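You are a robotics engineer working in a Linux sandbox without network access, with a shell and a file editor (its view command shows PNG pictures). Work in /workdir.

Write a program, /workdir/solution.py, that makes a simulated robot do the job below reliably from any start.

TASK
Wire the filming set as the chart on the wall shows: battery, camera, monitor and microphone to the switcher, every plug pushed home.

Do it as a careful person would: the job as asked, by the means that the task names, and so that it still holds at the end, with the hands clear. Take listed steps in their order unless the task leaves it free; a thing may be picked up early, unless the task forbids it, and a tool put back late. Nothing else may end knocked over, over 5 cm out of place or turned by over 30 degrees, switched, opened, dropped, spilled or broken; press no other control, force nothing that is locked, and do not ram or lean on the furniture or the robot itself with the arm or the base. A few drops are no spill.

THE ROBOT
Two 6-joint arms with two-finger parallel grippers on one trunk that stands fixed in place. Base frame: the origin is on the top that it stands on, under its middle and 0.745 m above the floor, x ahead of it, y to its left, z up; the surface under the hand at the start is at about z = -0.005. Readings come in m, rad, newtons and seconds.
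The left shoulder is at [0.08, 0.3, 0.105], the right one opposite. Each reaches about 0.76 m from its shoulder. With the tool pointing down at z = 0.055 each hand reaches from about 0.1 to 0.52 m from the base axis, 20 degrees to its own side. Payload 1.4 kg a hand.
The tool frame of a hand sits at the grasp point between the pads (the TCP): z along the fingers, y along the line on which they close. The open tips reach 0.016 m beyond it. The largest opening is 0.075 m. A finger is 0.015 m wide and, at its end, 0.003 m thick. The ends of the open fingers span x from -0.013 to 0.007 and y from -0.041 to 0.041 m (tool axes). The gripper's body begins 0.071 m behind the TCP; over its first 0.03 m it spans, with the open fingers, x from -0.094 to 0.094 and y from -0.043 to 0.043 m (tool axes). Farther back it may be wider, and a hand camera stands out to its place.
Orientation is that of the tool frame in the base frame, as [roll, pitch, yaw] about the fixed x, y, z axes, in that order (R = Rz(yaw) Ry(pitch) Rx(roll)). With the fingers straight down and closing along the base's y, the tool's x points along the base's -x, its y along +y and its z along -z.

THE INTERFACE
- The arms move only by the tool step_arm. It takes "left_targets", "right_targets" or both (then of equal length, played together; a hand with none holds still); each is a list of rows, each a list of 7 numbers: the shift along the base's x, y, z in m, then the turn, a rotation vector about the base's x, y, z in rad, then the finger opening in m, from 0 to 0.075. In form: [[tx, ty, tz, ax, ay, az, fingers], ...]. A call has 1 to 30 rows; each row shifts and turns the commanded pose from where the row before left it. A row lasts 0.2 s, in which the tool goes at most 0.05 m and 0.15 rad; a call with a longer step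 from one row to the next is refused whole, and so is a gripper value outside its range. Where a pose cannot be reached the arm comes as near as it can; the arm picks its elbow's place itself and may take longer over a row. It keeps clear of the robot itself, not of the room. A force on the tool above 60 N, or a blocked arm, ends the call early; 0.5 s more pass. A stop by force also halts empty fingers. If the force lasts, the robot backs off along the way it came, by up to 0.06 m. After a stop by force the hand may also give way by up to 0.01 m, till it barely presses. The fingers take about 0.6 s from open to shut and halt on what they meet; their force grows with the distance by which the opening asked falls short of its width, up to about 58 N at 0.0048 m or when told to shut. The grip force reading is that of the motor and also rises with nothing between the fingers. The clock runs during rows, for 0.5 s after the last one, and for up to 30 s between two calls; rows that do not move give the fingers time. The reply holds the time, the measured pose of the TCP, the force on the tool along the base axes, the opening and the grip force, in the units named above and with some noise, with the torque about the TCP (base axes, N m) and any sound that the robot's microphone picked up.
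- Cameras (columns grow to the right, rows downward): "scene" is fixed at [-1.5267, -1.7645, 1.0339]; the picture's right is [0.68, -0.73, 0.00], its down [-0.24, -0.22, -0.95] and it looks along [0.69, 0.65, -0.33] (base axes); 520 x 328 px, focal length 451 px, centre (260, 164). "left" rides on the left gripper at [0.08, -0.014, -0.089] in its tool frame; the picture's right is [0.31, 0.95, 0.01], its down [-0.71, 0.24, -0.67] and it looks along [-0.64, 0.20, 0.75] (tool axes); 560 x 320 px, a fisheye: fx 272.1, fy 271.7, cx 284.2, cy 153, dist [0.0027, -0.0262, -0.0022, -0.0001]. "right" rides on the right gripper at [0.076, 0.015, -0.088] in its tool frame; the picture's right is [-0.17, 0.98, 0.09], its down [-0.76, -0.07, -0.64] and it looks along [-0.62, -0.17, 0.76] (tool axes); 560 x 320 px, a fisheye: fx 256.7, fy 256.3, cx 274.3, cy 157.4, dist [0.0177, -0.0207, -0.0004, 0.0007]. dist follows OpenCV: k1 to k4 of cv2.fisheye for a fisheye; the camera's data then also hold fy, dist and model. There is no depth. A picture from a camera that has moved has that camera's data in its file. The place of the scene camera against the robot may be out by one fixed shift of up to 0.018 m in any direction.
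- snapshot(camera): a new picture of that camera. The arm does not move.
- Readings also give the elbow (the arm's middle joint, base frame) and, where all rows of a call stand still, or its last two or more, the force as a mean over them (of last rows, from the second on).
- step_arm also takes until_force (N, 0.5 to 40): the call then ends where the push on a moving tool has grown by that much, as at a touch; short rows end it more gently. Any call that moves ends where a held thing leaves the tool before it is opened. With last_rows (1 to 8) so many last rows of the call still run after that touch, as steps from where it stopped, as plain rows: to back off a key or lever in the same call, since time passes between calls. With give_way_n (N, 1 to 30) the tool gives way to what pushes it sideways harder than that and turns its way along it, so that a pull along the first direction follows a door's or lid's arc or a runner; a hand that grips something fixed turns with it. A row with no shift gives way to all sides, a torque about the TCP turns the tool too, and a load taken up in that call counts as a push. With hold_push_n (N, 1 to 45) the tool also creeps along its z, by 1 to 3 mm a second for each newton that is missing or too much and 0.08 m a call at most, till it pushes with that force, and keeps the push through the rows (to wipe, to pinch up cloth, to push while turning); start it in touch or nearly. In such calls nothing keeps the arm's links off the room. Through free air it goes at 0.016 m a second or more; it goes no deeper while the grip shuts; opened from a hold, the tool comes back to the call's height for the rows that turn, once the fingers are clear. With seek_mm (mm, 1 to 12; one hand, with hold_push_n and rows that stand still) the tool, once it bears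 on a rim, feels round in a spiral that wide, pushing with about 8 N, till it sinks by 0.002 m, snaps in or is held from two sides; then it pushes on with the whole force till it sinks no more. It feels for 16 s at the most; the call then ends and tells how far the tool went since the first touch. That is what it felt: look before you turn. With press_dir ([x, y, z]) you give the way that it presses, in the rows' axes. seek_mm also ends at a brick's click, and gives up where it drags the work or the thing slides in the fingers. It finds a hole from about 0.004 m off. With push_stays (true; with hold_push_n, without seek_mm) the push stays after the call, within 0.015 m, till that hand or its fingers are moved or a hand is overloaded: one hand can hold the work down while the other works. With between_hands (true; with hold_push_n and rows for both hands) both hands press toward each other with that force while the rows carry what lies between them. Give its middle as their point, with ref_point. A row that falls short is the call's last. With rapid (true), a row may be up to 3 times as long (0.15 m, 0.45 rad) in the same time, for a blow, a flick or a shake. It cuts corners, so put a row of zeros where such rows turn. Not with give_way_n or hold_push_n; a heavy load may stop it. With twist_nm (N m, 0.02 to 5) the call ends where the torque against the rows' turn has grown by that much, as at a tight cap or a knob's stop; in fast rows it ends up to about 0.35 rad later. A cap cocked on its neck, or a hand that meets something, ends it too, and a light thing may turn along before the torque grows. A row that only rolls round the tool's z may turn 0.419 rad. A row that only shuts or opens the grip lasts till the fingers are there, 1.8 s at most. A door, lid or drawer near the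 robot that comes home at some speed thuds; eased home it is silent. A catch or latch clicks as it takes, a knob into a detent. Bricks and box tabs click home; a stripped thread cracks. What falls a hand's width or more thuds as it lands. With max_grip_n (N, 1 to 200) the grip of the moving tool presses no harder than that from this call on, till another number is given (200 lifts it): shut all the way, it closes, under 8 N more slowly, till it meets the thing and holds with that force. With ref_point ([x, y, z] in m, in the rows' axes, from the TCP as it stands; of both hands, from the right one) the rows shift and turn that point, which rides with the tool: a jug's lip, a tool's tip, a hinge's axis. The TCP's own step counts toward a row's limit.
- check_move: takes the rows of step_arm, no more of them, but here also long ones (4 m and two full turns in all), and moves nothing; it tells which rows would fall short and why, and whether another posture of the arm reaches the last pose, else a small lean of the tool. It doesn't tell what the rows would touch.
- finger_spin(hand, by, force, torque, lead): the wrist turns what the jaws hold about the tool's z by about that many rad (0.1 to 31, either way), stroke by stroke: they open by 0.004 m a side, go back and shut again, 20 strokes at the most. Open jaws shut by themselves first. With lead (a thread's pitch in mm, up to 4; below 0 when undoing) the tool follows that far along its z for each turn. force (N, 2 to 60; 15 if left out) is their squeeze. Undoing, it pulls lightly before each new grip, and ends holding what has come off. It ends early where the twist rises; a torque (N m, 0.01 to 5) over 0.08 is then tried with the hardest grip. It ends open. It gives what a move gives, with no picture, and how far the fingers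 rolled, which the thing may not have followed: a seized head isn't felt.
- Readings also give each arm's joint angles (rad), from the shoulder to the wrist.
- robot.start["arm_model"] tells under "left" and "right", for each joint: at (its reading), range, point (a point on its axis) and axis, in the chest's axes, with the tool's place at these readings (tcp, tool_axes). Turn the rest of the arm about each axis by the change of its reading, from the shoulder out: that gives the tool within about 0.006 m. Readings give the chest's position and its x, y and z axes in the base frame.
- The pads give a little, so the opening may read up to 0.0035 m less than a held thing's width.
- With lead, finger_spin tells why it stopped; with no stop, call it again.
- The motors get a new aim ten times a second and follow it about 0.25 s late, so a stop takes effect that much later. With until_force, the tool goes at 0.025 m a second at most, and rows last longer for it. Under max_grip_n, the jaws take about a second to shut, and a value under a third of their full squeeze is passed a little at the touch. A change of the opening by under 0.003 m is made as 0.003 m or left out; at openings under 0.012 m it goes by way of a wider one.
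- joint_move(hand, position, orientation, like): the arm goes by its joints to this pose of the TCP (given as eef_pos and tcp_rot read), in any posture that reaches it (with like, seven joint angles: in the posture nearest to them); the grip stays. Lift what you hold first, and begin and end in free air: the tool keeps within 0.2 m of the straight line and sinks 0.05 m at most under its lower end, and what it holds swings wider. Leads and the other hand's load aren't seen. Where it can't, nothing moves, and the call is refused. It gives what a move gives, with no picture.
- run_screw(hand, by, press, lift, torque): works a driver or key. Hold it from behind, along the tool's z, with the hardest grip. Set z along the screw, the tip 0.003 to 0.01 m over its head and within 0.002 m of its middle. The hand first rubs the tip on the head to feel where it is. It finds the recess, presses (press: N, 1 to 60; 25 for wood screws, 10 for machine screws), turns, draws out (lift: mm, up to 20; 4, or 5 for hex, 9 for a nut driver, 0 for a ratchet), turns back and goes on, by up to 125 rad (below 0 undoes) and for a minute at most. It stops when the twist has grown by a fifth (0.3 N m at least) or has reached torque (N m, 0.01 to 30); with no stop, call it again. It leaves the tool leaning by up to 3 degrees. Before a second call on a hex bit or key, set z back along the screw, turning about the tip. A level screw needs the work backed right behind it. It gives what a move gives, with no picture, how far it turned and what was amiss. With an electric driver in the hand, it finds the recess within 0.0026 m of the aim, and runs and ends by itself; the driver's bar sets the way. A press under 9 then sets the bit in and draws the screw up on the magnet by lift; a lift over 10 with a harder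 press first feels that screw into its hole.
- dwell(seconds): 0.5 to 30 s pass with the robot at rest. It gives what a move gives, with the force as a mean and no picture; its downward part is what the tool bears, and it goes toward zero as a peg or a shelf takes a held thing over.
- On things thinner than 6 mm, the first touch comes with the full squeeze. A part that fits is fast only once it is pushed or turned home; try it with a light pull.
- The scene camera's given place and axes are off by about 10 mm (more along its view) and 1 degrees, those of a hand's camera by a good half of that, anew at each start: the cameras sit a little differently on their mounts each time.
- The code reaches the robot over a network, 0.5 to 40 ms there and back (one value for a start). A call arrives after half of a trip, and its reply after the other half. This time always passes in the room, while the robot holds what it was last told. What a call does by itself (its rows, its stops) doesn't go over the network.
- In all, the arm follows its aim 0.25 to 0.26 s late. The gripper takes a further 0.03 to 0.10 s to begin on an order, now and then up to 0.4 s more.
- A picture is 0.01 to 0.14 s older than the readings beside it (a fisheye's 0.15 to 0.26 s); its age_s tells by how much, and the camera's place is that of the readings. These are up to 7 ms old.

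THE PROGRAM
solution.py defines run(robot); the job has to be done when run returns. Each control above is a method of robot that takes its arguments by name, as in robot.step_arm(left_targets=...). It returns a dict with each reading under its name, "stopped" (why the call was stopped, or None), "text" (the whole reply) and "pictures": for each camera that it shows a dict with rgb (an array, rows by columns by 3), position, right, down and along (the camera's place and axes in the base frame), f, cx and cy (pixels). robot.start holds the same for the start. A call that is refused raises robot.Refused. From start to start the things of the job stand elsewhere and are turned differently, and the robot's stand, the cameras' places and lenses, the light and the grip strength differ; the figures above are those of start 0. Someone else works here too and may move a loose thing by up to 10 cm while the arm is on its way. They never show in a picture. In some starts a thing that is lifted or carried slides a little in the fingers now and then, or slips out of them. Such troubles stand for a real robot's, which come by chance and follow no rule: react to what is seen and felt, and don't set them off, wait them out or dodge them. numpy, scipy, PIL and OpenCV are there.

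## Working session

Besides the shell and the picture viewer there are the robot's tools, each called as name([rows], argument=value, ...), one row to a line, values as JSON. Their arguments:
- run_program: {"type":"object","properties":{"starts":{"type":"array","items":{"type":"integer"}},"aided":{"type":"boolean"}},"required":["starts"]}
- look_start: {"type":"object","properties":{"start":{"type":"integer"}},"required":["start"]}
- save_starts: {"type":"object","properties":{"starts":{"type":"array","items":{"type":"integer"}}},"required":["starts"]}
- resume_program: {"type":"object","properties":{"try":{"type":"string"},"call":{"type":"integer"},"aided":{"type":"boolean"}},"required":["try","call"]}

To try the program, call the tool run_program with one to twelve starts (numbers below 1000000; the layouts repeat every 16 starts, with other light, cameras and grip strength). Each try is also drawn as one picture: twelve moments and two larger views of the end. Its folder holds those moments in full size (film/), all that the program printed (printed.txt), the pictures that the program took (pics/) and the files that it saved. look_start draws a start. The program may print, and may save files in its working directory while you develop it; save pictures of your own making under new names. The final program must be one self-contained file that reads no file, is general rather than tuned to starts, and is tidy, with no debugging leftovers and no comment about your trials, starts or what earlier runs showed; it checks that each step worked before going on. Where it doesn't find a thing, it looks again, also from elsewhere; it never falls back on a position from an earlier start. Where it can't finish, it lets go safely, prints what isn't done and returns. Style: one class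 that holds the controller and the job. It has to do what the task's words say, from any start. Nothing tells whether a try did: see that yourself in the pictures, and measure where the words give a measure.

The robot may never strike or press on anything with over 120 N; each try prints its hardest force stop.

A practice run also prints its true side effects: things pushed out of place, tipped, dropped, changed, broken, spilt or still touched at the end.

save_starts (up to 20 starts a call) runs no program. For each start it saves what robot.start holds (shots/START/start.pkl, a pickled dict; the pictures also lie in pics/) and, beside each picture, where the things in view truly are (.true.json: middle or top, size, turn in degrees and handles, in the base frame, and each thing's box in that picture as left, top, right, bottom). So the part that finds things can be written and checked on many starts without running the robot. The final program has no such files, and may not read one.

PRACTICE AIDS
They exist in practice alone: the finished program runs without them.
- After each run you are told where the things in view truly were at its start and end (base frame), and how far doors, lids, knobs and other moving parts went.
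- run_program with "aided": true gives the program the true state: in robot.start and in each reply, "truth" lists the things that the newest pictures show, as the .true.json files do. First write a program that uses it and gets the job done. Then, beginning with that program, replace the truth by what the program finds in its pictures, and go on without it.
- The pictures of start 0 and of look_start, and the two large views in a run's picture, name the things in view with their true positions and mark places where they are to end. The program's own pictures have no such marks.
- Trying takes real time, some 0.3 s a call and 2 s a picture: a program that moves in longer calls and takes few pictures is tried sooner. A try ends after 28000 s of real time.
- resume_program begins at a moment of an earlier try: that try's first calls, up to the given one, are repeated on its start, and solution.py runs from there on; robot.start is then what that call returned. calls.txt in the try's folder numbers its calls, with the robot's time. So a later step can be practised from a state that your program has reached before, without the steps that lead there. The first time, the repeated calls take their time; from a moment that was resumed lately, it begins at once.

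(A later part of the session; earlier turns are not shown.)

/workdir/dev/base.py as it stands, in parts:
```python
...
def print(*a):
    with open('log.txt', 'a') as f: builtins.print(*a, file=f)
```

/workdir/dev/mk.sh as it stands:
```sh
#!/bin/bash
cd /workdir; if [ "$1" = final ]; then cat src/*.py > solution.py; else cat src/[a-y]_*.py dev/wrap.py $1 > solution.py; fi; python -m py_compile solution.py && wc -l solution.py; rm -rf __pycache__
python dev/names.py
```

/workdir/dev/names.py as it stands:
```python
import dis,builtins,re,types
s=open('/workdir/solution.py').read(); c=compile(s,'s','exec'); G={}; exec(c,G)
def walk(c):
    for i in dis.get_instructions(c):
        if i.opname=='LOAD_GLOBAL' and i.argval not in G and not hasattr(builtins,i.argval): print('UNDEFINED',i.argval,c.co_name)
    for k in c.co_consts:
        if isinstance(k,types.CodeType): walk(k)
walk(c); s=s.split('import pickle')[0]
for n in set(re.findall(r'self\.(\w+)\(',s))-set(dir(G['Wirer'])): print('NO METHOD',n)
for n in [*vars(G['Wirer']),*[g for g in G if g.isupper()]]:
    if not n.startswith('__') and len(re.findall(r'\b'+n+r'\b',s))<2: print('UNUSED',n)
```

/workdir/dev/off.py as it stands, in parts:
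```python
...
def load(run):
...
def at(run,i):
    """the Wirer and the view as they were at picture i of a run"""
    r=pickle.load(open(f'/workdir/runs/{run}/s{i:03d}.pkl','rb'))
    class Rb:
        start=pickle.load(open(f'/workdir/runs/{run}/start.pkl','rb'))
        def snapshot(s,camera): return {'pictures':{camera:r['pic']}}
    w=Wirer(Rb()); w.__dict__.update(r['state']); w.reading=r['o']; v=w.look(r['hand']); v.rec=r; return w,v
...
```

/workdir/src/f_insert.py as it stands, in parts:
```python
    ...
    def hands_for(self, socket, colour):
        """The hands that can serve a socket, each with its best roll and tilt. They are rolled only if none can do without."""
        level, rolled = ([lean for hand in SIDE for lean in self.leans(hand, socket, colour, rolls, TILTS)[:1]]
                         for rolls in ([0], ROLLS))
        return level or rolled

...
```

```bash
cd /workdir && cat src/e_pick.py src/f_insert.py
```

```text
    # ---------------------------------------------------------------- picking plugs up

    @staticmethod
    def mirrored(hand, x, y, z, yaw, tilt):
        return np.array([x, y * SIDE[hand], z]), attitude(np.radians(yaw * SIDE[hand]), np.radians(tilt))

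    def parked(self, hand):
        return length(self.pose(hand)[0] - self.mirrored(hand, *PARKED)[0]) < 0.03

    def park(self, hand):
        if not self.parked(hand):
            self.travel(hand, *self.mirrored(hand, *PARKED))

    def look_at(self, hand, toe, frame):
        """The view from a pose, or None where the hand doesn't get there."""
        self.park(OTHER[hand])
        self.grip[hand] = WIDE
        return self.look(hand) if self.travel(hand, toe, frame, still=2) else None

    def look_from(self, hand, pose):
        return self.look_at(hand, *self.mirrored(hand, *pose)) or self.look(hand)

    def search(self, colours, thorough):
        """Look over the table, from more and more places, for the loose plugs of these colours. Also returns the views."""
        found, plugs, views = {colour: [] for colour in colours}, {}, []
        wanted = {colour: 2 - list(self.seated.values()).count(colour) for colour in colours}
        first, second = sorted(SIDE, key=self.parked)
        for hand, pose in (*product([first], LOOKOUTS[:3]), *product([second], LOOKOUTS), *product([first], LOOKOUTS[3:])):
            views.append(self.look_from(hand, pose))
            self.watch(views[-1])
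            for colour in colours:
                found[colour] = self.distinct(found[colour] + self.find_plugs(views[-1], colour))
                for plug in found[colour]:
                    plug.cord = self.trace(views, colour, plug.place)
                # Glints on other things pass for white plugs, but have no cord.
                plugs[colour] = [plug for plug in found[colour]
                                 if plug.score > 0.65 and (colour != 'white' or len(plug.cord) > 7)][:wanted[colour]]
            if not thorough and all(sum(plug.score > 0.85 for plug in plugs[colour]) == wanted[colour] for colour in colours):
                break
        return {colour: plugs[colour] or self.find_end(views, colour) for colour in colours}, views

    def clutter(self, views, colour, spots, opening):
        """How much of other leads lies where the fingers would close at these spots (x, y, yaw), from 0 to 1."""
        sweep = grid(np.linspace(-0.009, 0.012, 7), np.linspace(-1, 1, 17) * (opening / 2 + 0.004), [0.003, 0.008])
        points = np.c_[spots[:, :2], np.full(len(spots), self.table)][:, None] + sweep @ turn(-spots[:, 2:] * UP)
        covered, seen = 0, 1.0
        for view in views:
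            pixels, weights = self.project(view, self.eye(view), points), length(points - self.eye(view)[0]) ** -3
            covered = covered + weights * self.sample(self.other_leads(view, colour), pixels)
            seen = seen + weights * self.sample(view.bare, pixels).clip(0)
        return np.sort(covered / seen)[:, -8:].mean(1).clip(0, 1)

    def overlap(self, view, colour, spot):
        """By how much a lead that is held at this spot reaches on under a wired cord, which it would hook."""
        tip = (LEADS[colour].half[0] + LEADS[colour].tip + 8) * self.scale / 1000
        backs, crossed = np.arange(0, spot[3] + tip - 0.005, 0.002), False
        line = np.r_[spot[:2], self.table + 0.005] + np.outer(spot[3] + tip - backs, ahead(spot[2]))
        pixels = self.project(view, self.eye(view), line + np.outer([0, 0.009, -0.009], ahead(spot[2] + np.pi / 2))[:, None])
        for wired in set(self.seated.values()) - {colour}:
            paint = self.sample(self.paint(view)[wired], pixels)
            crossed |= np.minimum(paint[0], cv2.dilate(paint[1:], np.ones((3, 11)))[0]) > 0.6
        return np.max(backs * crossed)

    def width(self, colour):
        return 2 * LEADS[colour].half[1] * self.scale / 1000

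    def grasps(self, views, plug, hand, ways, spots, margin=0.005):
        """The grasps that a hand can make in these ways (turn, tilt) at these spots on a plug or its cord; the best first."""
        found = []
        for spot in spots:
            yaws, tilts, on_cord = spot[2] + ways[:, 0], ways[:, 1], bool(spot[3])
            toes = np.r_[spot[:2], self.table] - 0.003 * ahead(spot[2]) + (GRIP_POINT[0] + 0.003) * ahead(yaws)
            frames, width = attitude(yaws, tilts), 0.005 if on_cord else self.width(plug.colour)
            hovers = toes + 0.055 * UP - 0.03 * tilts[:, None] * ahead(yaws), attitude(yaws, 0.6 * tilts)
            for slack in (0.018, 0.009):
                opening = width + slack
                room = np.minimum(self.room(hand, toes, frames, opening), self.room(hand, *hovers, opening))
                if room.max() > margin:
                    clutter = self.clutter(views, plug.colour, np.c_[toes[:, :2], yaws], opening)
                    costs = (20 * np.maximum(clutter - 0.25, 0) + 0.004 / np.maximum(room, 1e-4) + 0.004 / slack
                             + 0.05 * np.abs(np.sin(ways[:, 0])) / slack + on_cord + 10 * spot[3])
                    found += [Record(plug=plug, hand=hand, way=ways[i], toe=toes[i], frame=frames[i], opening=opening, width=width,
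                                     hover=(hovers[0][i], hovers[1][i]), on_cord=on_cord, spot=spot, clutter=clutter[i], cost=costs[i])
                              for i in np.flatnonzero(room > margin)]
        return sorted(found, key=lambda grasp: grasp.cost)

    def hover(self, grasp):
        """Look at a planned grasp from close by, and follow the lead if it has moved. Returns the grasp to make, or None."""
        hand, plug, ways = grasp.hand, grasp.plug, grasp.way + grid([0, -0.15, 0.15, -0.3, 0.3], [0])
        for _ in range(3):
            self.grip[hand] = grasp.opening
            if not self.travel(hand, *grasp.hover, still=2):
                return None
            view = self.look(hand)
            if grasp.on_cord:
                spots = self.find_spots(view, plug.colour, grasp.spot)
            else:
                plug = min(self.find_plugs(view, plug.colour), key=lambda other: length((other.place - grasp.spot)[:2]), default=None)
                spots = [plug.place] if plug and length((plug.place - grasp.spot)[:2]) < 0.12 else []
            options = [option for option in self.grasps([view], plug, hand, ways, spots, 0.001)
                       if option.clutter < max(0.5, 1.5 * grasp.clutter)]
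            if not options:
                return None
            planned, grasp = grasp, min(options, key=lambda option: option.cost + 20 * length(option.toe - grasp.toe))
            grasp.overlap = self.overlap(view, plug.colour, grasp.spot) if grasp.spot[3] < 0.115 else 0
            if length(grasp.toe - planned.toe) < 0.015 and length(turn_between(grasp.frame, planned.frame)) < 0.3:
                break
        return grasp

    def touch_down(self, hand, toe, frame):
        """Lower the fingers on to the table, and tell whether they got that far."""
        for force in (4, 7):
            if self.pose(hand)[0][2] > toe[2] + 0.004:
                self.shift(hand, toe - 0.012 * UP, frame, step=0.003, until_force=force)
        return self.pose(hand)[0][2] < toe[2] + 0.009

    def take(self, grasp):
        """Grip a plug or its cord and lift it. Returns the grasp that was made, or None."""
        hand, colour = grasp.hand, grasp.plug.colour
        self.park(OTHER[hand])
        if not (grasp := self.hover(grasp)):
            return None
        toe, frame = self.pose(hand)
        sight, self.grip[hand] = grasp.toe - toe - frame @ self.eye_on_hand(hand)[0], grasp.opening
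        if not (self.settle(hand, grasp.toe + 0.018 * UP, grasp.frame, 0.001, 3) and self.touch_down(hand, grasp.toe, grasp.frame)):
            return self.let_go(hand)
        higher = min(self.pose(hand)[0][2] - self.table, 0.005)  # then the plug lies nearer along the line of sight
        self.shift(hand, grasp.toe + sight * higher / sight[2] + 0.0015 * UP, grasp.frame, still=1)
        least, most = (0.0004, 0.016) if grasp.on_cord else (0.009, grasp.width + 0.0015 + 0.003 * grasp.plug.rolled)
        if not least < self.fingers(hand, 0) < most:
            return self.let_go(hand)
        toe, frame = self.pose(hand)
        self.held = Record(colour=colour, width=grasp.width, tilt=grasp.way[1], roll=0.0, seat=np.zeros(6),
                           tether=self.tether(colour, grasp.spot[3]))
        back = toe + 0.01 * UP - (grasp.overlap + 0.015) * ahead(grasp.spot[2])
        if grasp.overlap and self.room(hand, back, frame, grasp.width) > 0 and self.shift(hand, back, frame):
            toe = back
        self.shift(hand, toe + 0.06 * UP, frame)
        return grasp if self.holds(hand) else self.let_go(hand)

    def holds(self, hand):
        return self.grip[hand] == 0 and self.reading[hand + '_opening'] > 0.0004

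    def holds_square(self, hand, tolerance=0.0013):
        grip = LEADS[self.held.colour].grip * self.scale / 1000
        return self.holds(hand) and abs(self.reading[hand + '_opening'] - grip - 0.0003) < tolerance

    def let_go(self, hand, up=UP):
        """Open the fingers a little and lift them off what they held."""
        self.fingers(hand, min(WIDE, max(self.grip[hand], self.reading[hand + '_opening'] + 0.012)))
        toe, frame = self.pose(hand)
        self.shift(hand, toe + 0.03 * up - 0.02 * frame[:, 2], frame, step=0.012)

    def anchor(self, colour):
        """Where a lead is plugged in already: the socket and the yaw of its plug; or None."""
        return next(((self.socket(*socket), self.gear[socket[0]][3])
                     for socket, seated in self.seated.items() if seated == colour), None)

    def tether(self, colour, behind=0.0):
        """The ball within which a lead that is held so far behind its plug doesn't pull at its other end."""
        anchor = self.anchor(colour)
        return anchor and (anchor[0] - 0.06 * ahead(anchor[1]), CORD_REACH - behind)

    def lay_down(self, hand, goals):
        """Take what the hand holds to the first of these goals that it can reach, so that its cord trails, and let it go."""
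        for toe, frame, way in 2 * goals:
            starts = toe + 0.03 * UP - np.outer([np.clip((toe - self.pose(hand)[0]) @ way, 0, 0.06), 0], way)
            start = starts[int(self.room(hand, starts[0], frame, self.held.width) < 0.005)]
            if not self.holds(hand) or self.travel(hand, start, frame, 0.03, self.held.tether):
                break
        else:
            toe, frame = self.pose(hand)
            toes = np.r_[toe[:2], self.table] - np.outer([0, 0.03, 0.06], ahead(self.batten[3]))
            toe = toes[np.argmax(np.minimum(self.room(hand, toes, frame, 0.04), 0.02))]
        if self.holds(hand):
            if not self.shift(hand, toe + 0.012 * UP, frame, until_force=8):
                toe = np.r_[self.pose(hand)[0][:2], toe[2]]
            self.shift(hand, toe + 0.003 * UP, frame)
        self.let_go(hand)

    def resting_places(self, views, plug, socket, taut):
        """Where a plug could lie (x, y, yaw) to be picked up for a socket, and what each costs."""
        x, y, twist = grid(np.arange(0.17, 0.43, 0.03), np.arange(-0.46, 0.461, 0.02), [-0.5, 0, 0.5]).T
        points, anchor = np.c_[x, y, np.full(len(x), self.table)], self.anchor(plug.colour)
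        # A cord that is pushed together keeps its kinks, so every place leaves it as far drawn out.
        if anchor:
            pull = points - anchor[0] + 0.12 * ahead(anchor[1])
            stake = self.tether(plug.colour)[0][:2]
            spans, now = length(points[:, :2] - stake), min(length(plug.place[:2] - stake) + taut, CORD_REACH + 0.015 * taut)
            costs = np.where(spans < CORD_REACH, np.maximum(40 * (now - 0.025 - spans), 10 * (spans - now)).clip(0), np.inf)
        else:
            tail = plug.cord[:15][-1, :2] if len(plug.cord) else plug.place[:2]
            pull = points - np.r_[tail, self.table]
            costs = 15 * np.maximum(0.2 - length(pull), 0) + 2 * length(points[:, :2] - plug.place[:2])
        places = np.c_[x, y, bearing(pull) + twist]
        good = ((costs < 5) & (plug.side * np.sin(places[:, 2] - twist) > 0.25)
                & (np.abs((points - self.batten[:3]) @ ahead(self.batten[3] + np.pi / 2)) < BATTEN_HALF - 0.02))
        places, points, twist, costs, room = places[good], points[good], twist[good], costs[good], np.zeros(good.sum())
        if not good.any():
            return places, costs
        for hand, _, tilt in self.hands_for(socket, plug.colour):
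            room = np.maximum(room, np.min([self.room(hand, points, attitude(places[:, 2] + stray, tilt), 0.04)
                                            for stray in (-0.35, 0.35, -twist)], 0))
        costs += np.where(room > 0.01, 0.03 / np.maximum(room, 0.01), np.inf) + np.abs(twist) + 1
        costs += 4 * self.clutter(views, plug.colour, places, 0.06)
        costs -= np.max([self.sample(view.bare, self.project(view, self.eye(view), points)) for view in views], 0)
        return places[np.isfinite(costs)], costs[np.isfinite(costs)]

    def coils(self, grasp, toes, yaws):
        """Whether the wrist would wind a loop into the cord by taking a grasp to these places and yaws of the plug."""
        bearings = [bearing(toe - self.foot(grasp.hand, None)) - grasp.way[0] for toe in (grasp.toe, toes)]
        turned = nearest(yaws, bearings[1]) - nearest(grasp.spot[2], bearings[0])
        lie = grasp.plug.side * np.pi / 2
        return np.abs(nearest(grasp.spot[2], lie) + turned - lie) > np.pi

    def destination(self, grasp, places, costs, roll=0.0):
        """The best of these resting places for a grasp: its cost, and a list of no or one goal for the hand."""
        if len(places) and grasp.plug.seen and grasp.spot[3] < 0.105:
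            ways = ahead(places[:, 2])
            toes = np.c_[places[:, :2], np.full(len(places), self.table + 0.012 * abs(roll))] - grasp.spot[3] * ways
            frames = turn(roll * ways) @ attitude(places[:, 2] + grasp.way[0], grasp.way[1])
            good = (self.room(grasp.hand, toes, frames, 0.04) > 0.01) & ~self.coils(grasp, toes, places[:, 2])
            best = np.argmin(np.where(good, costs, np.inf))
            if good[best]:
                return costs[best], [(toes[best], frames[best], ways[best])]
        return np.inf, []

    def haul(self, grasp):
        """A goal for a grasp that drags its plug towards the open lane or out from under other cords; as for destination."""
        steps = np.multiply.outer([0.06, 0.1, 0.15, 0.2], ahead(np.arange(16) * np.pi / 8)).reshape(-1, 3)
        toes, off, behind = grasp.toe + steps, LANE - grasp.plug.place[0], grasp.spot[3]
        good = self.room(grasp.hand, toes, grasp.frame, 0.04) > 0.012
        if tether := self.tether(grasp.plug.colour, behind):
            good &= length(toes - tether[0]) < max(tether[1] * grasp.plug.seen, length(grasp.toe - tether[0]))
        pulls = grasp.spot[:2] + steps[:, :2] - grasp.plug.place[:2]
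        drags = pulls * np.maximum(1 - behind / length(pulls), 0)[:, None]
        wanted = max(off, 0.1) if off > 0.03 else min(off, -0.09)
        costs = np.where(good, np.abs(drags - [wanted, 0]) @ [20, 3], np.inf) + max(0, 4 - 40 * abs(off)) - 8 * behind
        best = np.argmin(costs)
        return costs[best], [(toes[best], grasp.frame, steps[best] / length(steps[best]))] * int(good[best])
    # ---------------------------------------------------------------- plugging in

    def in_hand(self, seat):
        """The middle and the axes, in the tool frame, of a held plug that sits so far off its usual seat."""
        level = attitude(0.0, self.held.tilt).T
        return (seat[..., :3] - GRIP_POINT) @ level.T, level @ heading(seat[..., 3], seat[..., 4], seat[..., 5])

    def gauge(self, views):
        """Fit the held plug's seat in the fingers to its outline and the rim of its rear end."""
        colour, eye = self.held.colour, self.eye_on_hand(views[0].hand)
        shape, clear = self.plug_shape(colour), 1 - np.float32(self.finger_cover(views[0], [np.sign(eye[0][1])], -0.0003))
        tones = np.dstack([view.grey if colour == 'white' else view.rgb @ np.float32(LEADS[colour].tint) for view in views])
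        lights = np.dstack([view.rgb.max(2) for view in views])

        def score(seats):
            middles, axes = self.in_hand(seats)
            total = -0.004 * np.minimum(length(seats / SEAT_SPREAD) ** 2, 8 + length(seats / SLIP_SPREAD) ** 2)
            for points, image, weight in ((shape, tones, 0.75), (shape[shape[:, 0] < 0], lights, 0.25)):
                pixels, normals, spans = self.outline(views[0], eye, middles[:, None] + points @ np.swapaxes(axes, 1, 2), 5)
                step = self.sample(image, pixels - normals) - self.sample(image, pixels + normals)
                edge = np.mean(step / np.hypot(step, 50) if image is tones else np.abs(step) / np.hypot(step, 8), -1)
                seen = self.sample(clear, pixels - 1.5 * normals)
                total += weight * np.average(np.mean(edge * seen + 0.6 * (1 - seen), 2), 1, spans[..., 0])
            return total

        searches = (self.held.seat, 2 * SEAT_SPREAD), (self.held.seat, 2 * SLIP_SPREAD), (DEEP_SEAT, SLIP_SPREAD)
        quality, self.held.seat = max((climb(score, *search, rounds=16) for search in searches), key=lambda found: found[0])
        return quality

    def pin(self):
        """The length of the held plug's metal tip."""
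        return LEADS[self.held.colour].tip * self.scale / 1000

    def way_in(self, socket):
        """The axes that the held plug is to have in a socket."""
        return heading(self.gear[socket[0]][3], roll=self.held.roll)

    def plug_pose(self, socket, offset):
        """The hand's pose that lines the held plug up with a socket, its tip so far in, to the left and up."""
        (middle, axes), way = self.in_hand(self.held.seat), self.way_in(socket)
        nose = LEADS[self.held.colour].half[0] * self.scale / 1000 + self.pin()
        return self.socket(*socket) + way @ (np.subtract(offset, [nose, 0, 0]) - middle @ axes), way @ axes.T

    def leans(self, hand, socket, colour, rolls, tilts):
        """Those of these rolls and tilts at which a hand can push a plug home in this socket, the best first."""
        place, leans = self.gear[socket[0]], grid(rolls, tilts)
        ways, frames = heading(place[3], roll=leans[:, 0]), attitude(place[3], leans[:, 1], leans[:, 0])
        home, opening = self.socket(*socket) + ways @ (GRIP_POINT - [0.0135, 0, 0]), self.width(colour) + 0.01
        before, backed = (home + ways @ [way, 0, 0] for way in (-0.01 - LEADS[colour].tip / 1000, min(0.055, self.run_out(place))))
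        room = np.min([self.room(hand, home, frames, opening),
                       self.room(hand, home + ways @ [-STANDOFF, 0, 0.04], frames, opening) + 0.002,
                       self.room(hand, backed, frames, opening, but=socket[0]) + 0.004,
                       self.own_gap(hand, np.nan_to_num(self.posture(hand, before, frames))) - 0.004], 0)
        good = (room > 0.002) & (self.leeway(hand, self.posture(hand, backed + 0.025 * ways[..., 0], frames)) > 0.05)
        good &= (leans[:, 0] == 0) | (LEADS[colour].kind != 'video')
        return [(hand, *leans[i]) for i in np.argsort(-np.minimum(room, 0.007), kind='stable') if good[i]]

    def hands_for(self, socket, colour):
        """The hands that can serve a socket, each with its best roll and tilt. They are rolled only if none can do without."""
        level, rolled = ([lean for hand in SIDE for lean in self.leans(hand, socket, colour, rolls, TILTS)[:1]]
                         for rolls in ([0], ROLLS))
        return level or rolled

    def give(self, hand, joints, forces):
        """By how much the soft joints give way when the fingers push with these forces."""
        toes, frames, points, axes = self.chain(hand, joints)
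        levers = (toes + frames @ [-0.007, 0, -0.003])[..., None, :] - points
        return np.sum(np.cross(levers, forces[..., None, :]) * axes, -1) / STIFFNESS

    def strength(self, hand, toe, frame, yaw):
        """The hardest push along yaw that the arm bears in a pose."""
        give = self.give(hand, np.nan_to_num(self.posture(hand, toe, frame)), ahead(yaw) - 0.12 * UP)
        return min(HARDEST_PUSH, MOST_GIVE / np.abs(give).max())

    def press(self, hand, toes, frames, forces):
        """Go through one pose or several while pushing with these forces, by aiming the soft joints beyond them."""
        toes, forces, _ = np.broadcast_arrays(np.atleast_2d(toes), forces, frames[..., 0])
        joints = self.posture(hand, toes, frames)
        if self.leeway(hand, joints).min() < -0.02:
            return False
        goals = joints - self.offsets(hand, joints - self.error[hand][:6]) + self.give(hand, joints, forces)
        return self.drive(hand, np.vstack([np.linspace(a, b, 3 + int(np.abs(b - a).max() / 0.06))[1:]
                                           for a, b in zip([self.aim[hand], *goals], goals)]), still=2)

    def push(self, hand, socket, toe, frame, inside):
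        """Push the held plug in, harder while nothing yields, and for longer if it is inside. Tells whether it snapped home."""
        place, snaps, force, patience = self.gear[socket[0]], self.snaps, 2, 2 + 2 * inside
        yaw, left = place[3], min(0.1, self.run_out(place)) + self.pin() + 0.03
        self.aim[hand], most = self.motors(hand), self.strength(hand, toe, frame, yaw)
        while patience and left > 0 and self.holds_square(hand, 0.004) and self.snaps == snaps:
            frames, forces = frame, [force]
            if force > STEADY_PUSH:
                frames, forces = turn(WIGGLE @ heading(-yaw)) @ frame, [force] * (len(WIGGLE) - 1) + [STEADY_PUSH]
            if not self.press(hand, toe + 0.0005 * ahead(yaw), frames, np.outer(forces, ahead(yaw) - 0.12 * UP)):
                force = most = force - 2
                patience -= 1
                continue
            gone, aside, _ = (self.pose(hand)[0] - toe) @ heading(yaw)
            aside -= np.clip(aside, -0.003, 0.003)
            swivel = -aside / (DEPTH + 0.02)  # gear that squares itself on the batten turns about its rear
            toe, frame, yaw = toe + heading(yaw) @ [gone, aside, 0], turn(swivel * UP) @ frame, yaw + swivel
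            patience -= int(force == most and gone < 0.001)
            force = min(most, force + (gone < 0.002) * (2 if force < STEADY_PUSH else 4))
            left -= max(gone, 0)
        self.press(hand, *self.pose(hand), 0 * UP)
        depth = self.pin() if self.snaps > snaps else inside * 0.8 * self.pin()
        self.gear[socket[0]] = np.r_[place[:3], yaw]
        self.gear[socket[0]][:2] += (self.tip(hand) - depth * ahead(yaw) - self.socket(*socket))[:2]
        return self.snaps > snaps

    def sight(self, view, socket, depth):
        """Correct a face's place, by up to depth along its way, by the print that the fingers leave free, if it shows."""
        name, eye = socket[0], self.eye(view)
        place, drawing, half = self.gear[name], self.drawings[name], GEAR[name].width / 2 - 3
        middle, axes = self.in_hand(self.held.seat)
        plug = middle + (self.plug_shape(self.held.colour) * [2, 1.3, 1.4] - [0.01, 0, 0]) @ axes.T
        free = np.float32(~self.finger_cover(view) & ~self.cover(view, self.eye_on_hand(view.hand), [plug]))
        image = view.grey - cv2.GaussianBlur(view.grey * free, (0, 0), 8) / (cv2.GaussianBlur(free, (0, 0), 8) + 1e-6)
        image *= free / np.sqrt(cv2.GaussianBlur(free * image ** 2, (0, 0), 12) + 25)
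        spots = grid(np.arange(-half, half, 1.2), np.arange(-24, 32, 1.2))
        spots = spots[length(self.on_face(place, *spots.T) - self.socket(*socket)) < 0.1]
        sheet = cv2.GaussianBlur(drawing.sheet, (0, 0), 1.3) - cv2.GaussianBlur(drawing.sheet, (0, 0), 8)
        points, ink = self.on_face(place, *spots.T), self.sample(sheet, 2 * (spots + [drawing.middle, 50]) - 0.5)
        pixels, ways = self.project(view, eye, points), heading(place[3]).T
        slopes = np.float32(self.project(view, eye, points + 0.001 * ways[:, None]) - pixels) / 0.001

        def score(shifts):
            seen = self.sample(image, np.float32(pixels) + np.tensordot(np.float32(shifts), slopes, 1))
            return seen @ ink / (length(seen) * length(ink) + 1e-9) - 0.02 * np.sum((shifts / spread) ** 2, 1)

        spread = np.array([depth, 0.003 + depth / 2, 0.003])
        quality, shift = climb(score, np.zeros(3), spread, rounds=9)
        if quality > 0.2:
            self.gear[name] = place + np.r_[shift @ ways, 0]
        return quality > 0.2

    def locate(self, view, socket):
        """Correct a socket's place by a close view. Tells whether it showed; if not, its gear has to be looked for."""
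        name = socket[0]
        if reading := self.track(view, name, self.gear[name]):
            self.gear[name] = reading[1]
        elif not self.sight(view, socket, 0.006):
            self.astray.add(name)
            return False
        return True

    def tip(self, hand):
        """Where the held plug's tip is."""
        (toe, frame), (middle, axes) = self.pose(hand), self.in_hand(self.held.seat)
        return toe + frame @ (middle + axes[:, 0] * (LEADS[self.held.colour].half[0] * self.scale / 1000 + self.pin()))

    def line_up(self, hand, socket, offset):
        """Bring the held plug's tip before a socket, this far off its middle. Tells whether both could be seen."""
        over = self.plug_pose(socket, [self.pin() - STANDOFF, 0, 0.04])
        if not (self.holds_square(hand) and self.travel(hand, *over, 0.03, self.held.tether, still=2) and self.holds_square(hand)):
            return False
        above = self.look(hand)
        if (self.gauge([above]) < 0.33 or not self.locate(above, socket)
                or self.room(hand, *self.plug_pose(socket, [self.pin(), 0, 0]), self.held.width) < -0.003):
            return False
        self.settle(hand, *self.plug_pose(socket, offset + [-0.01, 0, 0.003]), 0.001, 2)
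        before = self.look(hand)
        self.sight(before, socket, 0.002)
        self.gauge([above, before])
        return (self.settle(hand, *self.plug_pose(socket, offset + [-0.007, 0, 0]), 0.0004, 2)
                and self.settle(hand, *self.plug_pose(socket, offset + [-0.004, 0, 0]), 0.0004, 5))

    def draw_back(self, hand, socket):
        """Draw the held plug back from a socket. Tells whether it came free, leaving the gear behind."""
        (toe, frame), way, back, gaps = self.pose(hand), ahead(self.gear[socket[0]][3]), self.pin() + 0.012, []
        for stroke in (back, back + 0.016):
            self.shift(hand, toe - stroke * way, frame, 0.008, still=2)
            self.gear[socket[0]][:2] += (self.tip(hand) + (sum(gaps) + 0.007) * way - self.socket(*socket))[:2]
            self.sight(self.look(hand), socket, back - 0.004)
            gaps.append((self.socket(*socket) - self.tip(hand)) @ way)
            if gaps[-1] > min(0.005, gaps[0] + 0.007) or not self.holds_square(hand, 0.004):
                return True
        return False

    def plug_in(self, hand, socket, roll):
        """Push the held plug into a socket, trying round the spot where the socket shows. Tells whether it is in."""
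        self.held.roll = roll
        for aside, up in PROBES:
            offset = np.array([0, aside, up]) / 1000
            if not self.line_up(hand, socket, offset):
                break
            if not self.push(hand, socket, *self.plug_pose(socket, offset), inside=False):
                if self.draw_back(hand, socket):
                    continue
                if not self.push(hand, socket, *self.pose(hand), inside=True):
                    self.stuck.add(socket)
            self.seated[socket] = self.held.colour
            self.let_go(hand, self.way_in(socket)[:, 2])
            return True
        return False

    def press_home(self, socket):
        """Grip a plug in its socket anew and push it firmly, or find it gone. Tells whether it had been short of home."""
        self.look_for(self.astray)
        colour, yaw = self.seated.pop(socket), self.gear[socket[0]][3]
        leans = [lean for hand in SIDE for roll in (0, *ROLLS) for lean in self.leans(hand, socket, colour, [roll], FIRM_TILTS)[:1]]
        leans.sort(key=lambda lean: 5 * abs(lean[1]) - self.strength(lean[0], self.socket(*socket), attitude(yaw, lean[2], lean[1]), yaw))
        for hand, roll, tilt in 2 * leans[:2]:
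            self.look_for(self.astray)
            self.park(OTHER[hand])
            self.held = Record(colour=colour, width=self.width(colour), tilt=tilt, roll=roll, seat=np.zeros(6))
            self.grip[hand] = self.held.width + 0.014
            if (self.travel(hand, *self.plug_pose(socket, [self.pin() - STANDOFF, 0, 0.04]), still=2)
                    and self.locate(self.look(hand), socket)):
                for above in (0.018, 0):
                    self.settle(hand, *self.plug_pose(socket, [0.8 * self.pin() - 0.002, 0, above]), 0.001, 3)
                self.fingers(hand, 0)
                gone = not self.holds_square(hand, 0.004)
                amiss = gone or self.push(hand, socket, *self.pose(hand), inside=socket in self.stuck)
                self.let_go(hand, self.way_in(socket)[:, 2])
                self.watch(self.look(hand))
                self.seated |= {} if gone else {socket: colour}
                self.stuck -= {socket} if amiss else set()
                return amiss
        self.seated[socket] = colour
        return False
```

```bash
cd /workdir && cat src/g_gear.py src/h_job.py src/z_main.py; cat dev/t35.py
```

```text
    # ---------------------------------------------------------------- setting the gear straight

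    def run_out(self, place):
        """How far a piece of gear at this place can slide back before it meets the batten."""
        rear = place[:3] + DEPTH * self.scale * ahead(place[3])
        return max(0, (self.batten[:3] - rear) @ ahead(self.batten[3])) / max(0.1, np.cos(place[3] - self.batten[3]))

    def backed(self, name):
        """Whether the batten would take a push on the face of this piece of gear squarely."""
        place = self.gear[name]
        rear = place[:3] + (DEPTH * self.scale + self.run_out(place)) * ahead(place[3])
        aside = (rear - self.batten[:3]) @ ahead(self.batten[3] + np.pi / 2)
        return abs(aside) < BATTEN_HALF - 0.02 and abs(place[3] - self.batten[3]) < 0.16 and self.run_out(place) < 0.055

    def passages(self, name):
        """Clear ways, as rows of places, that take a piece of gear to a square stand at the batten; the best first."""
        place, row, half = self.gear[name], heading(self.batten[3]), DEPTH * self.scale / 2
        body = (np.vstack([self.lattice(np.array(box), 5) for box in self.blocks([name])]) - place[:3]) @ heading(place[3])
        batten = [*(self.batten[:3] + 0.03 * row[:, 0])[:2], self.table, 0.02, BATTEN_HALF, 0.03, self.batten[3]]
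        boxes, found = np.vstack([self.obstacles(but=name), batten]), []
        middle = place[:3] + half * ahead(place[3])
        back, aside, _ = (middle - self.batten[:3]) @ row
        share = np.linspace(0, 1, 15)[:, None]
        yaws = place[3] + (self.batten[3] - place[3]) * (1 - np.cos(np.pi * share[:, 0])) / 2
        for goal, *detour in grid(aside + np.arange(-0.15, 0.151, 0.01), [0, -0.025, -0.05, -0.08], [0, -0.03, 0.03], [0]):
            if abs(goal) < BATTEN_HALF - 0.035:
                way = share * [-half - 0.012 - back, goal - aside, 0] + np.sin(np.pi * share) * detour
                places = np.c_[middle + way @ row.T - half * ahead(yaws), yaws]
                gaps = self.distances(places[:, None, :3] + body @ heading(-yaws), boxes).min((1, 2))
                if gaps.min() > min(0.008, gaps[0] - 0.003) and gaps[-1] > 0.01:
                    found.append((abs(goal) + 0.5 * length(detour) - 3 * np.minimum(gaps, 0.02)[[-1, 4, 7, 10]].sum(), places))
        return [places for _, places in sorted(found, key=lambda passage: passage[0])]

    def holds_on(self, name, places):
        """The best hold on a piece of gear for a passage: its cost, the hand, and the hand's poses."""
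        behind, height, _, twists = HANDLES[name]
        points = places[:, :3] + self.scale * (behind * ahead(places[:, 3]) + (height - SOCKET_HEIGHT) * UP)
        twist, tilt = np.radians(grid(twists, [0, 15, 30, 45, 60])).T
        frames = attitude(places[:, 3] + twist[:, None], tilt[:, None])
        toes, holds = points - frames @ PAD, []
        for hand in SIDE:
            room = np.minimum(self.room(hand, toes, frames, WIDE, but=name).min(1),
                              self.room(hand, (toes - 0.06 * frames[..., 2] + 0.02 * UP)[:, [0, -1]], frames[:, [0, -1]], WIDE).min(1))
            costs = np.where(room > 0.004, 0.01 / room.clip(0.004, 0.02) + 0.5 * tilt + np.abs(np.sin(twist)), np.inf)
            best = np.argmin(costs)
            holds.append((costs[best], hand, toes[best], frames[best]))
        return min(holds, key=lambda hold: hold[0])

    def litter(self, views, place):
        """How much of the leads lies where a piece of gear would stand, from 0 to 1."""
        floor = grid(np.arange(-0.002, 0.06, 0.004), np.arange(-0.044, 0.045, 0.004), [0.005 - SOCKET_HEIGHT])
        points, seen, covered = place[:3] + self.scale * floor @ heading(-place[3]), 0.5, 0
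        for view in views:
            pixels = self.project(view, self.eye(view), points)
            covered, seen = covered + self.sample(sum(self.paint(view).values()), pixels), seen + self.sample(view.bare, pixels)
        return np.sort(covered / seen)[-6:].mean()

    def stands(self, name, views):
        """The best way to stand a piece of gear square before the batten, as a list of one or none."""
        found = []
        for rank, places in enumerate(self.passages(name)[:40]):
            cost, hand, toes, frames = self.holds_on(name, places)
            if np.isfinite(cost) and self.litter(views, places[-1]) < 0.4:
                found.append(Record(name=name, hand=hand, toes=toes, frames=frames, cost=cost + 0.01 * rank))
        return sorted(found, key=lambda stand: stand.cost)[:1]

    def straighten(self, stand):
        """Lift a piece of gear by its top and set it down at its new stand."""
        hand, toes, frames = stand.hand, stand.toes, stand.frames
        self.park(OTHER[hand])
        self.grip[hand] = WIDE
        if not self.travel(hand, toes[0] - 0.06 * frames[0, :, 2] + 0.02 * UP, frames[0]):
            return
        if self.settle(hand, toes[0], frames[0], 0.002, 3) and abs(self.fingers(hand, 0) - HANDLES[stand.name][2]) < 0.008:
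            for weight in range(4, 19, 2):
                if not self.press(hand, toes[0] + 0.006 * UP, frames[0], weight * UP) or self.pose(hand)[0][2] > toes[0, 2] + 0.005:
                    break
            if self.press(hand, toes + 0.016 * UP, frames, weight * UP):
                self.press(hand, toes[-1] + np.outer([0.008, 0.002, 0, 0], UP), frames[-1], np.outer([1, 1, 0.5, 0], weight * UP))
            (toe, frame), place = self.pose(hand), self.gear[stand.name]
            spin = turn_between(frames[0], frame)[2]
            self.gear[stand.name] = np.r_[(toe + turn(spin * UP) @ (place[:3] - toes[0]))[:2], place[2], place[3] + spin]
        self.press(hand, *self.pose(hand), 0 * UP)
        self.fingers(hand, WIDE)
        toe, frame = self.pose(hand)
        self.shift(hand, toe - 0.06 * frame[:, 2] + 0.02 * UP, frame, step=0.012, still=2)

    def shove(self, name):
        """Push a piece of gear back to the batten with shut fingers, away from the leads and off any that it stands on."""
        place, way, frame = self.gear[name], ahead(self.batten[3]), attitude(self.batten[3], 0.9)
        toes = place[:3] - 0.016 * UP + np.outer(np.arange(-0.025, self.run_out(place) - 0.008, 0.006), way)
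        hand = max(SIDE, key=lambda hand: self.room(hand, toes, frame, 0, but=name).min())
        toes = toes[np.minimum.accumulate(self.room(hand, toes, frame, 0, but=name)) > 0.005]
        self.park(OTHER[hand])
        self.grip[hand] = 0
        if len(toes) and self.travel(hand, toes[0], frame):
            self.press(hand, toes, frame, np.outer(2 * np.arange(len(toes)).clip(0, 5), way))
            self.press(hand, *self.pose(hand), 0 * UP)
            toe = self.pose(hand)[0]
            self.gear[name] = place + np.r_[max(0, (toe - place[:3]) @ way + 0.008) * way, 0]
            self.shift(hand, toe - 0.03 * way + 0.02 * UP, frame)
    # ---------------------------------------------------------------- the job

    def watch(self, view):
        """Bring the places of the gear up to date from a view. Returns the names of the pieces that showed."""
        readings = {name: reading for name, place in self.gear.items() if (reading := self.track(view, name, place))}
        for name, (_, place) in readings.items():
            self.gear[name] = np.r_[place[:2], self.table + SOCKET_HEIGHT * self.scale, place[3]]
        return set(readings)

    def look_for(self, names):
        """Look along the row, from more and more places, till these pieces of gear are found. Returns the views."""
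        views, row, self.astray = [], self.gear['switcher'], self.astray - set(names)
        for hand in sorted(SIDE, key=lambda hand: SIDE[hand] * sum(GEAR[name].side for name in names), reverse=True):
            for aside, yaw in SIDE[hand] * np.array(SIDE_LOOKS[::-1 if 'switcher' in names else 1]):
                toe = row[:3] + heading(row[3]) @ [-0.15, aside, 0.11]
                if names and (view := self.look_at(hand, toe, attitude(row[3] + np.radians(yaw), 0.5))):
                    views.append(view)
                    names = set(names) - set(self.discover([view], sorted(names))) - set(filter(self.plugged, self.watch(view)))
        return views

    def survey(self):
        """Find the gear, and calibrate the arms and their cameras on it. Returns the views; none without the switcher."""
        for hand in SIDE:
            self.grip[hand] = WIDE
            self.shift(hand, self.pose(hand)[0] + [-0.01, 0, 0.06], attitude(0.0, 0.25))
            self.shift(hand, *self.mirrored(hand, *SURVEY[0]), step=0.04)
        views = [self.look_from(hand, pose) for hand in SIDE for pose in SURVEY]
        self.toes = [(views[i * len(SURVEY)], self.find_toes(hand, views)) for i, hand in enumerate(SIDE)]
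        self.discover(views, list(GEAR))
        for hand, pose in product(SIDE, LOOKOUTS):
            if 'switcher' not in self.gear:
                views.append(self.look_from(hand, pose))
                self.discover(views[-1:], ['switcher'])
        if 'switcher' not in self.gear:
            return []
        self.calibrate(views)
        for name in GEAR:
            views += self.look_for({name} - set(self.gear))
        for hand, side in SIDE.items():
            near = sorted(self.gear, key=lambda name: -side * self.gear[name][1])
            for index, yaw, tilt, roll, up in CLOSE_UPS:
                place = self.gear[near[min(index, len(near) - 1)]]
                yaw = place[3] + side * np.radians(yaw)
                frame = attitude(yaw, np.radians(tilt), side * np.radians(roll))
                toes = place[:3] + up * UP - np.array([[0.07], [0.1], [0.13]]) * ahead(yaw)
                toes = toes[self.room(hand, toes, frame, WIDE) > 0.02]
                if len(toes) and (view := self.look_at(hand, toes[0], frame)):
                    views.append(view)
        self.calibrate(views)
        return views

    def find_links(self, views):
        """The pairs of sockets that the chart joins, looking at it from more places while a line can't be read."""
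        chart = self.read_chart(views)
        for hand in SIDE:
            if len(set(chart.values())) < len(CHART_NAMES):
                views = views + [self.look_from(hand, pose) for pose in CHART_LOOKS]
                chart |= self.read_chart(views)
        return [((name, GEAR[name].sockets[0][2]), ('switcher', label)) for name, label in chart.items() if name in self.gear]

    def open_links(self, links):
        """For each lead that isn't wired yet, the links that it may make."""
        found = {}
        for colour, lead in LEADS.items():
            for link in links:
                ends = {self.seated.get(socket) for socket in link}
                if (ends == {colour, None} or ends == {None} and colour not in self.seated.values()
                        and GEAR[link[0][0]].sockets[0][1] == lead.kind):
                    found.setdefault(colour, []).append(link)
        return found

    def moves(self, views, plug, socket):
        """What could be done with a loose plug: grasps that lead to its socket, to a better place, or out into the open."""
        moves, ways = [], grid([0, np.pi], [0.05, 0.55])
        rests, places = self.resting_places(views, plug, socket, plug.rolled), [plug.place] * plug.seen
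        for hand, roll, tilt in self.hands_for(socket, plug.colour):
            for grasp in self.grasps(views, plug, hand, grid([0, -0.15, 0.15], [tilt]), places)[:1]:
                grasp.kind, grasp.goals, grasp.way, grasp.roll = 'plug', [], grasp.way * [0, 1], roll
                grasp.cost += 4 * self.coils(grasp, self.socket(*socket), self.gear[socket[0]][3]) + 3 * plug.rolled
                moves.append(grasp)
        for hand in SIDE:
            grasps = self.grasps(views, plug, hand, ways, [*places, *plug.cord[1::2]])
            for grasp in {(*grasp.way, np.ceil(grasp.spot[3] / 0.1)): grasp for grasp in grasps[::-1]}.values():
                for kind, (cost, goals) in (('lay', self.destination(grasp, *rests)), ('haul', self.haul(grasp))):
                    moves += [Record(**vars(grasp) | dict(kind=kind, goals=goals, cost=grasp.cost + cost + 1.5))] * len(goals)
        return moves

    def choices(self, views, plugs, link):
        """The moves for a lead's loose plugs, each with its socket and all that it costs."""
        sockets, choices = sorted(link, key=lambda socket: self.socket(*socket)[1]), []
        lefts = [plug.place[1] + 0.15 * np.sin(plug.place[2]) for plug in plugs]
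        for plug, left in zip(plugs, lefts):
            # The left end goes to the left socket, so that the stiff cord is never doubled back.
            end = int(left > (np.mean(lefts) if len(plugs) > 1 else np.vstack([plug.place, plug.cord])[-1, 1]))
            end = 1 - end if sockets[end] in self.seated else end
            socket, plug.side = sockets[end], 2 * end - 1
            cost = 2 * length(self.socket(*socket)[:2] - plug.place[:2]) + 2 * (not self.backed(socket[0]))
            for move in self.moves(views, plug, socket):
                move.socket, move.cost = socket, move.cost + cost + 5 * (socket != link[0] and link[0] not in self.seated)
                choices.append(move)
        handy = any(choice.kind != 'haul' and choice.cost < 10 for choice in choices)
        for choice in choices:
            choice.cost += 6 * (handy and choice.kind == 'haul')
            if not self.anchor(choice.plug.colour):
                # Leads near the gear go first, before others are looped over them.
                before = np.mean([(self.batten[:2] - plug.place[:2]) @ ahead(self.batten[3])[:2] for plug in plugs])
                choice.cost += 50 * (min(before, 0.42) - DEPTH)
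        return choices

    def carry_out(self, choice, views):
        """Pick a plug up and take it to its socket or its new place."""
        hand, plug, grasp = choice.hand, choice.plug, self.take(choice)
        if not grasp or not choice.goals and self.plug_in(hand, choice.socket, choice.roll):
            return
        goals = choice.goals + [(grasp.toe, grasp.frame, ahead(grasp.spot[2]))]
        if LEADS[plug.colour].kind == 'video' and 0.01 < self.reading[hand + '_opening'] < 0.018 * self.scale:
            # A flat plug that is held on edge is drawn out and rolled on to its face, one way and next time the other.
            self.roll, rests = -self.roll, self.resting_places(views, plug, choice.socket, taut=True)
            goals = sum((self.destination(choice, *rests, roll)[1] for roll in (self.roll, -self.roll, 0)), []) + goals
        self.lay_down(hand, goals)

    def check_seats(self):
        """After a plug was heard to pop out, try the seated ones till it is found; the other end of the last lead first."""
        for socket in sorted(self.seated, key=lambda socket: self.seated[socket] != self.held.colour):
            if self.pops > 0:
                self.astray.add(socket[0])
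                self.pops -= self.press_home(socket)
        self.pops = 0

    def set_gear(self, views):
        """Put one piece of gear that doesn't stand square at the batten right. Tells whether there was one."""
        for name in GEAR:
            if name not in self.gear or self.tried[name] >= 3:
                continue
            amiss = self.run_out(self.gear[name]) > 0.04 if self.plugged(name) else not self.backed(name)
            if name not in HANDLES and not self.plugged(name) and self.run_out(self.gear[name]) > 0.03:
                self.shove(name)
            elif name in HANDLES and amiss and (stands := self.stands(name, views)):
                self.straighten(stands[0])
            else:
                continue
            self.tried[name] += 1
            self.astray.add(name)
            return True
        return False

    def advance(self, leads, thorough):
        """Look round and do the most promising thing for these leads. Tells whether there was any."""
        self.look_for(self.astray)
        plugs, views = self.search(leads, thorough)
        while self.set_gear(views):
            views.clear()
            self.look_for(self.astray)
            plugs, views = self.search(leads, thorough)
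        choices = [choice for colour in leads for link in leads[colour] for choice in self.choices(views, plugs[colour], link)]
        for choice in choices:
            key = len(self.seated), choice.plug.colour, choice.socket, choice.kind, choice.on_cord, choice.hand
            choice.keys = key[:4], key
        if choices:
            choice = min(choices, key=lambda choice: choice.cost + 1.25 * sum(self.tried[key] for key in choice.keys))
            self.tried.update(choice.keys)
            self.carry_out(choice, views)
            if choice.socket in self.stuck:
                self.press_home(choice.socket)
        self.check_seats()
        return bool(choices)

    def wire(self, links):
        """Work on till all links are made or nothing helps, finishing a lead before beginning the next."""
        fruitless, most, at_a_loss = 0, 0, False
        while (leads := self.open_links(links)) and fruitless < 20:
            begun = {colour: leads[colour] for colour in leads if self.anchor(colour)}
            at_a_loss = not self.advance(begun if begun and fruitless < 10 else leads, at_a_loss or fruitless % 4 == 3)
            fruitless = 0 if len(self.seated) > most else fruitless + 1 + 2 * at_a_loss
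            most = max(most, len(self.seated))
        for socket in list(self.stuck):
            self.press_home(socket)

    def run(self):
        links = []
        try:
            if views := self.survey():
                links = self.find_links(views)
                self.wire(links)
        except self.robot.Refused as refusal:
            print('The robot refused a call:', refusal)
        for hand in SIDE:
            if self.held and self.holds(hand):
                self.lay_down(hand, [])
            self.park(hand)
        wired = [link[0][0] for link in links if all(socket in self.seated and socket not in self.stuck for socket in link)]
        for name in CHART_NAMES:
            if name not in wired:
                print(f'Not done: the {name} is not wired to the switcher.')


def run(robot):
    Wirer(robot).run()
from off import *
runs='022_start0 022_start1 022_start2 030_start19 027_start4 030_start21 030_start22 027_start7 027_start8 030_start25 022_start10 022_start11 030_start28 027_start13 027_start14 022_start15'.split()
S=[('battery','12 V','white'),('camera','VIDEO','red'),('switcher','12 V','white'),('switcher','IN 2','red'),('switcher','OUT','red'),('switcher','MIC','yellow'),('monitor','VIDEO','red'),('microphone','SOUND','yellow')]
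if __name__=='__main__':
 for r in runs:
    n=len(glob.glob(f'/workdir/runs/{r}/s[0-9]*.pkl')); out={}
    for i in range(24,n):
        rec=pickle.load(open(f'/workdir/runs/{r}/s{i:03d}.pkl','rb')); t=rec['state']['target']
        if t and t not in out:
            w,_=at(r,i); col=next(s[2] for s in S if s[:2]==t)
            out[t]='/'.join((lambda L:'-' if not L else '%.0f'%np.degrees(L[0][1])+('r%.0f'%np.degrees(L[0][0]))*bool(L[0][0]))(w.leans(h,t,col))+'*'*(h==rec['hand']) for h in SIDE)
    print('%-12s'%r,*['%-12s'%out.get(s[:2]) for s in S])
 for P in (SURVEY,LOOKOUTS,CHART_LOOKS,[PARKED]): print([round(1e3*w.own_gap('left',w.posture('left',*w.mirrored('left',*p)))) for p in P])
```

```bash
cd /workdir && cat > dev/t35.py <<'E'
from off import *
runs='022_start0 022_start1 022_start2 030_start19 027_start4 030_start21 030_start22 027_start7 027_start8 032_start25 022_start10 022_start11 030_start28 027_start13 027_start14 022_start15'.split()
S=[('battery','12 V','white'),('camera','VIDEO','red'),('switcher','12 V','white'),('switcher','IN 2','red'),('switcher','OUT','red'),('switcher','MIC','yellow'),('monitor','VIDEO','red'),('microphone','SOUND','yellow')]
if __name__=='__main__':
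 for r in runs:
    n=len(glob.glob(f'/workdir/runs/{r}/s[0-9]*.pkl')); out={}
    for i in range(24,n):
        rec=pickle.load(open(f'/workdir/runs/{r}/s{i:03d}.pkl','rb')); t=rec['state']['target']
        if t and t not in out:
            w,_=at(r,i); col=next(s[2] for s in S if s[:2]==t)
            out[t]='/'.join('%s%.0f'%(h[0],np.degrees(ti))+('r%.0f'%np.degrees(ro))*bool(ro)+'*'*(h==rec['hand']) for h,ro,ti in w.hands_for(t,col)) or 'NONE'
    print('%-12s'%r,*['%-12s'%out.get(s[:2]) for s in S])
E
export OMP_NUM_THREADS=1; dev/mk.sh && (cd dev && python t35.py > /tmp/t35.out 2>&1 &  timeout 400 python dev/mock.py 027_start6 60 8 2>&1 | tail -15 | cut -c1-200; wait; cat /tmp/t35.out)
```

```text
1785 solution.py
UNUSED run
    #38 q0.68 sight1[1.5 -0.3 0.2] sight1[0.2 0.0 0.0] #39 q0.67[2.3 0.5 0.8]<-0 -1> push   2[72.6 0.2 4.6]F[1 -1 -1]
    after  sight0[0.0 0.0 0.0] [-7.0 0.0 5.4] true 
    #41 q0.66 sight0[0.0 0.0 0.0]
  ==> -
 search #53 w[341 -257]<-115>0.98 w[428 168]<60>0.89 r[250 -87]<-99>1.03 r[230 330]<114>1.02 b[461 36]<-7>0.15 y[146 250]<126>0.96 y[152 -192]<-96>0.9
DO call 165 #53 t0 left blue [363 55] <-19> way <0 32> cord10? haul [155 57]<-180> cost 5.4
  take False  None
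  ==> -
mock took 107 s
022_start0   l43*         l43*         l37*/r37     l37*/r37     l37*/r37     l37/r37*     r37          r32*        
022_start1   l43*         l43/r43*     l37/r37*     l37*/r37     l37/r37*     l37/r37*     r37*         r37*        
022_start2   l43*         l43          l37*/r37     l37*/r37     l37/r37*     l37/r37*     r37*         r37*        
030_start19  l43*         l43*         l37*/r37     l37*/r37     l37/r37*     l37/r37*     r37*         r37*        
027_start4   l43*         l43*         l37*/r37     l37*/r37     l37/r37*     l37/r37*     r37*         r32*        
030_start21  l43*         l43*         l37*         l37*/r43     l37/r37*     l37/r37*     l37*/r37     r37*        
030_start22  l43*         l43*         l43*         l37*/r37     l37/r37*     l37/r37*     l37*/r37     r37*        
027_start7   l43*         l43/r48*     l37/r37*     l37*/r37     l37/r37*     l37/r37*     r37*         r37*        
027_start8   l43*         l43*         l48*/r48     l37*/r37     l37/r37*     l37/r37*     r37*         r37*        
032_start25  l43          l43*         l37*/r37     l37*/r37     l37/r37*     l37/r37*     r37*         r37r40*     
022_start10  l43*         l43*         l37*/r37     l37*/r37     l37*/r37     l37/r37*     r37*         r37*        
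022_start11  l43*         l43*/r43     l37*/r37     l37*/r37     l37/r37*     l37/r37*     r37*         r37*        
030_start28  l43*         l43*         l37*/r37     l37*/r37     l37/r37*     l37/r37*     r37*         r37*        
027_start13  l43*         l43*         l37*/r37     l37*/r37     l37/r37*     l37/r37*     r37*         r37r40*     
027_start14  l43r-40*     l43*         l37*/r37     l37*/r37     l37/r37*     l37/r37*     r37*         r37*        
022_start15  l43*         l43*         l37*/r37     l37*/r37     l37/r37*     l37/r37*     r37*         r37*        
```

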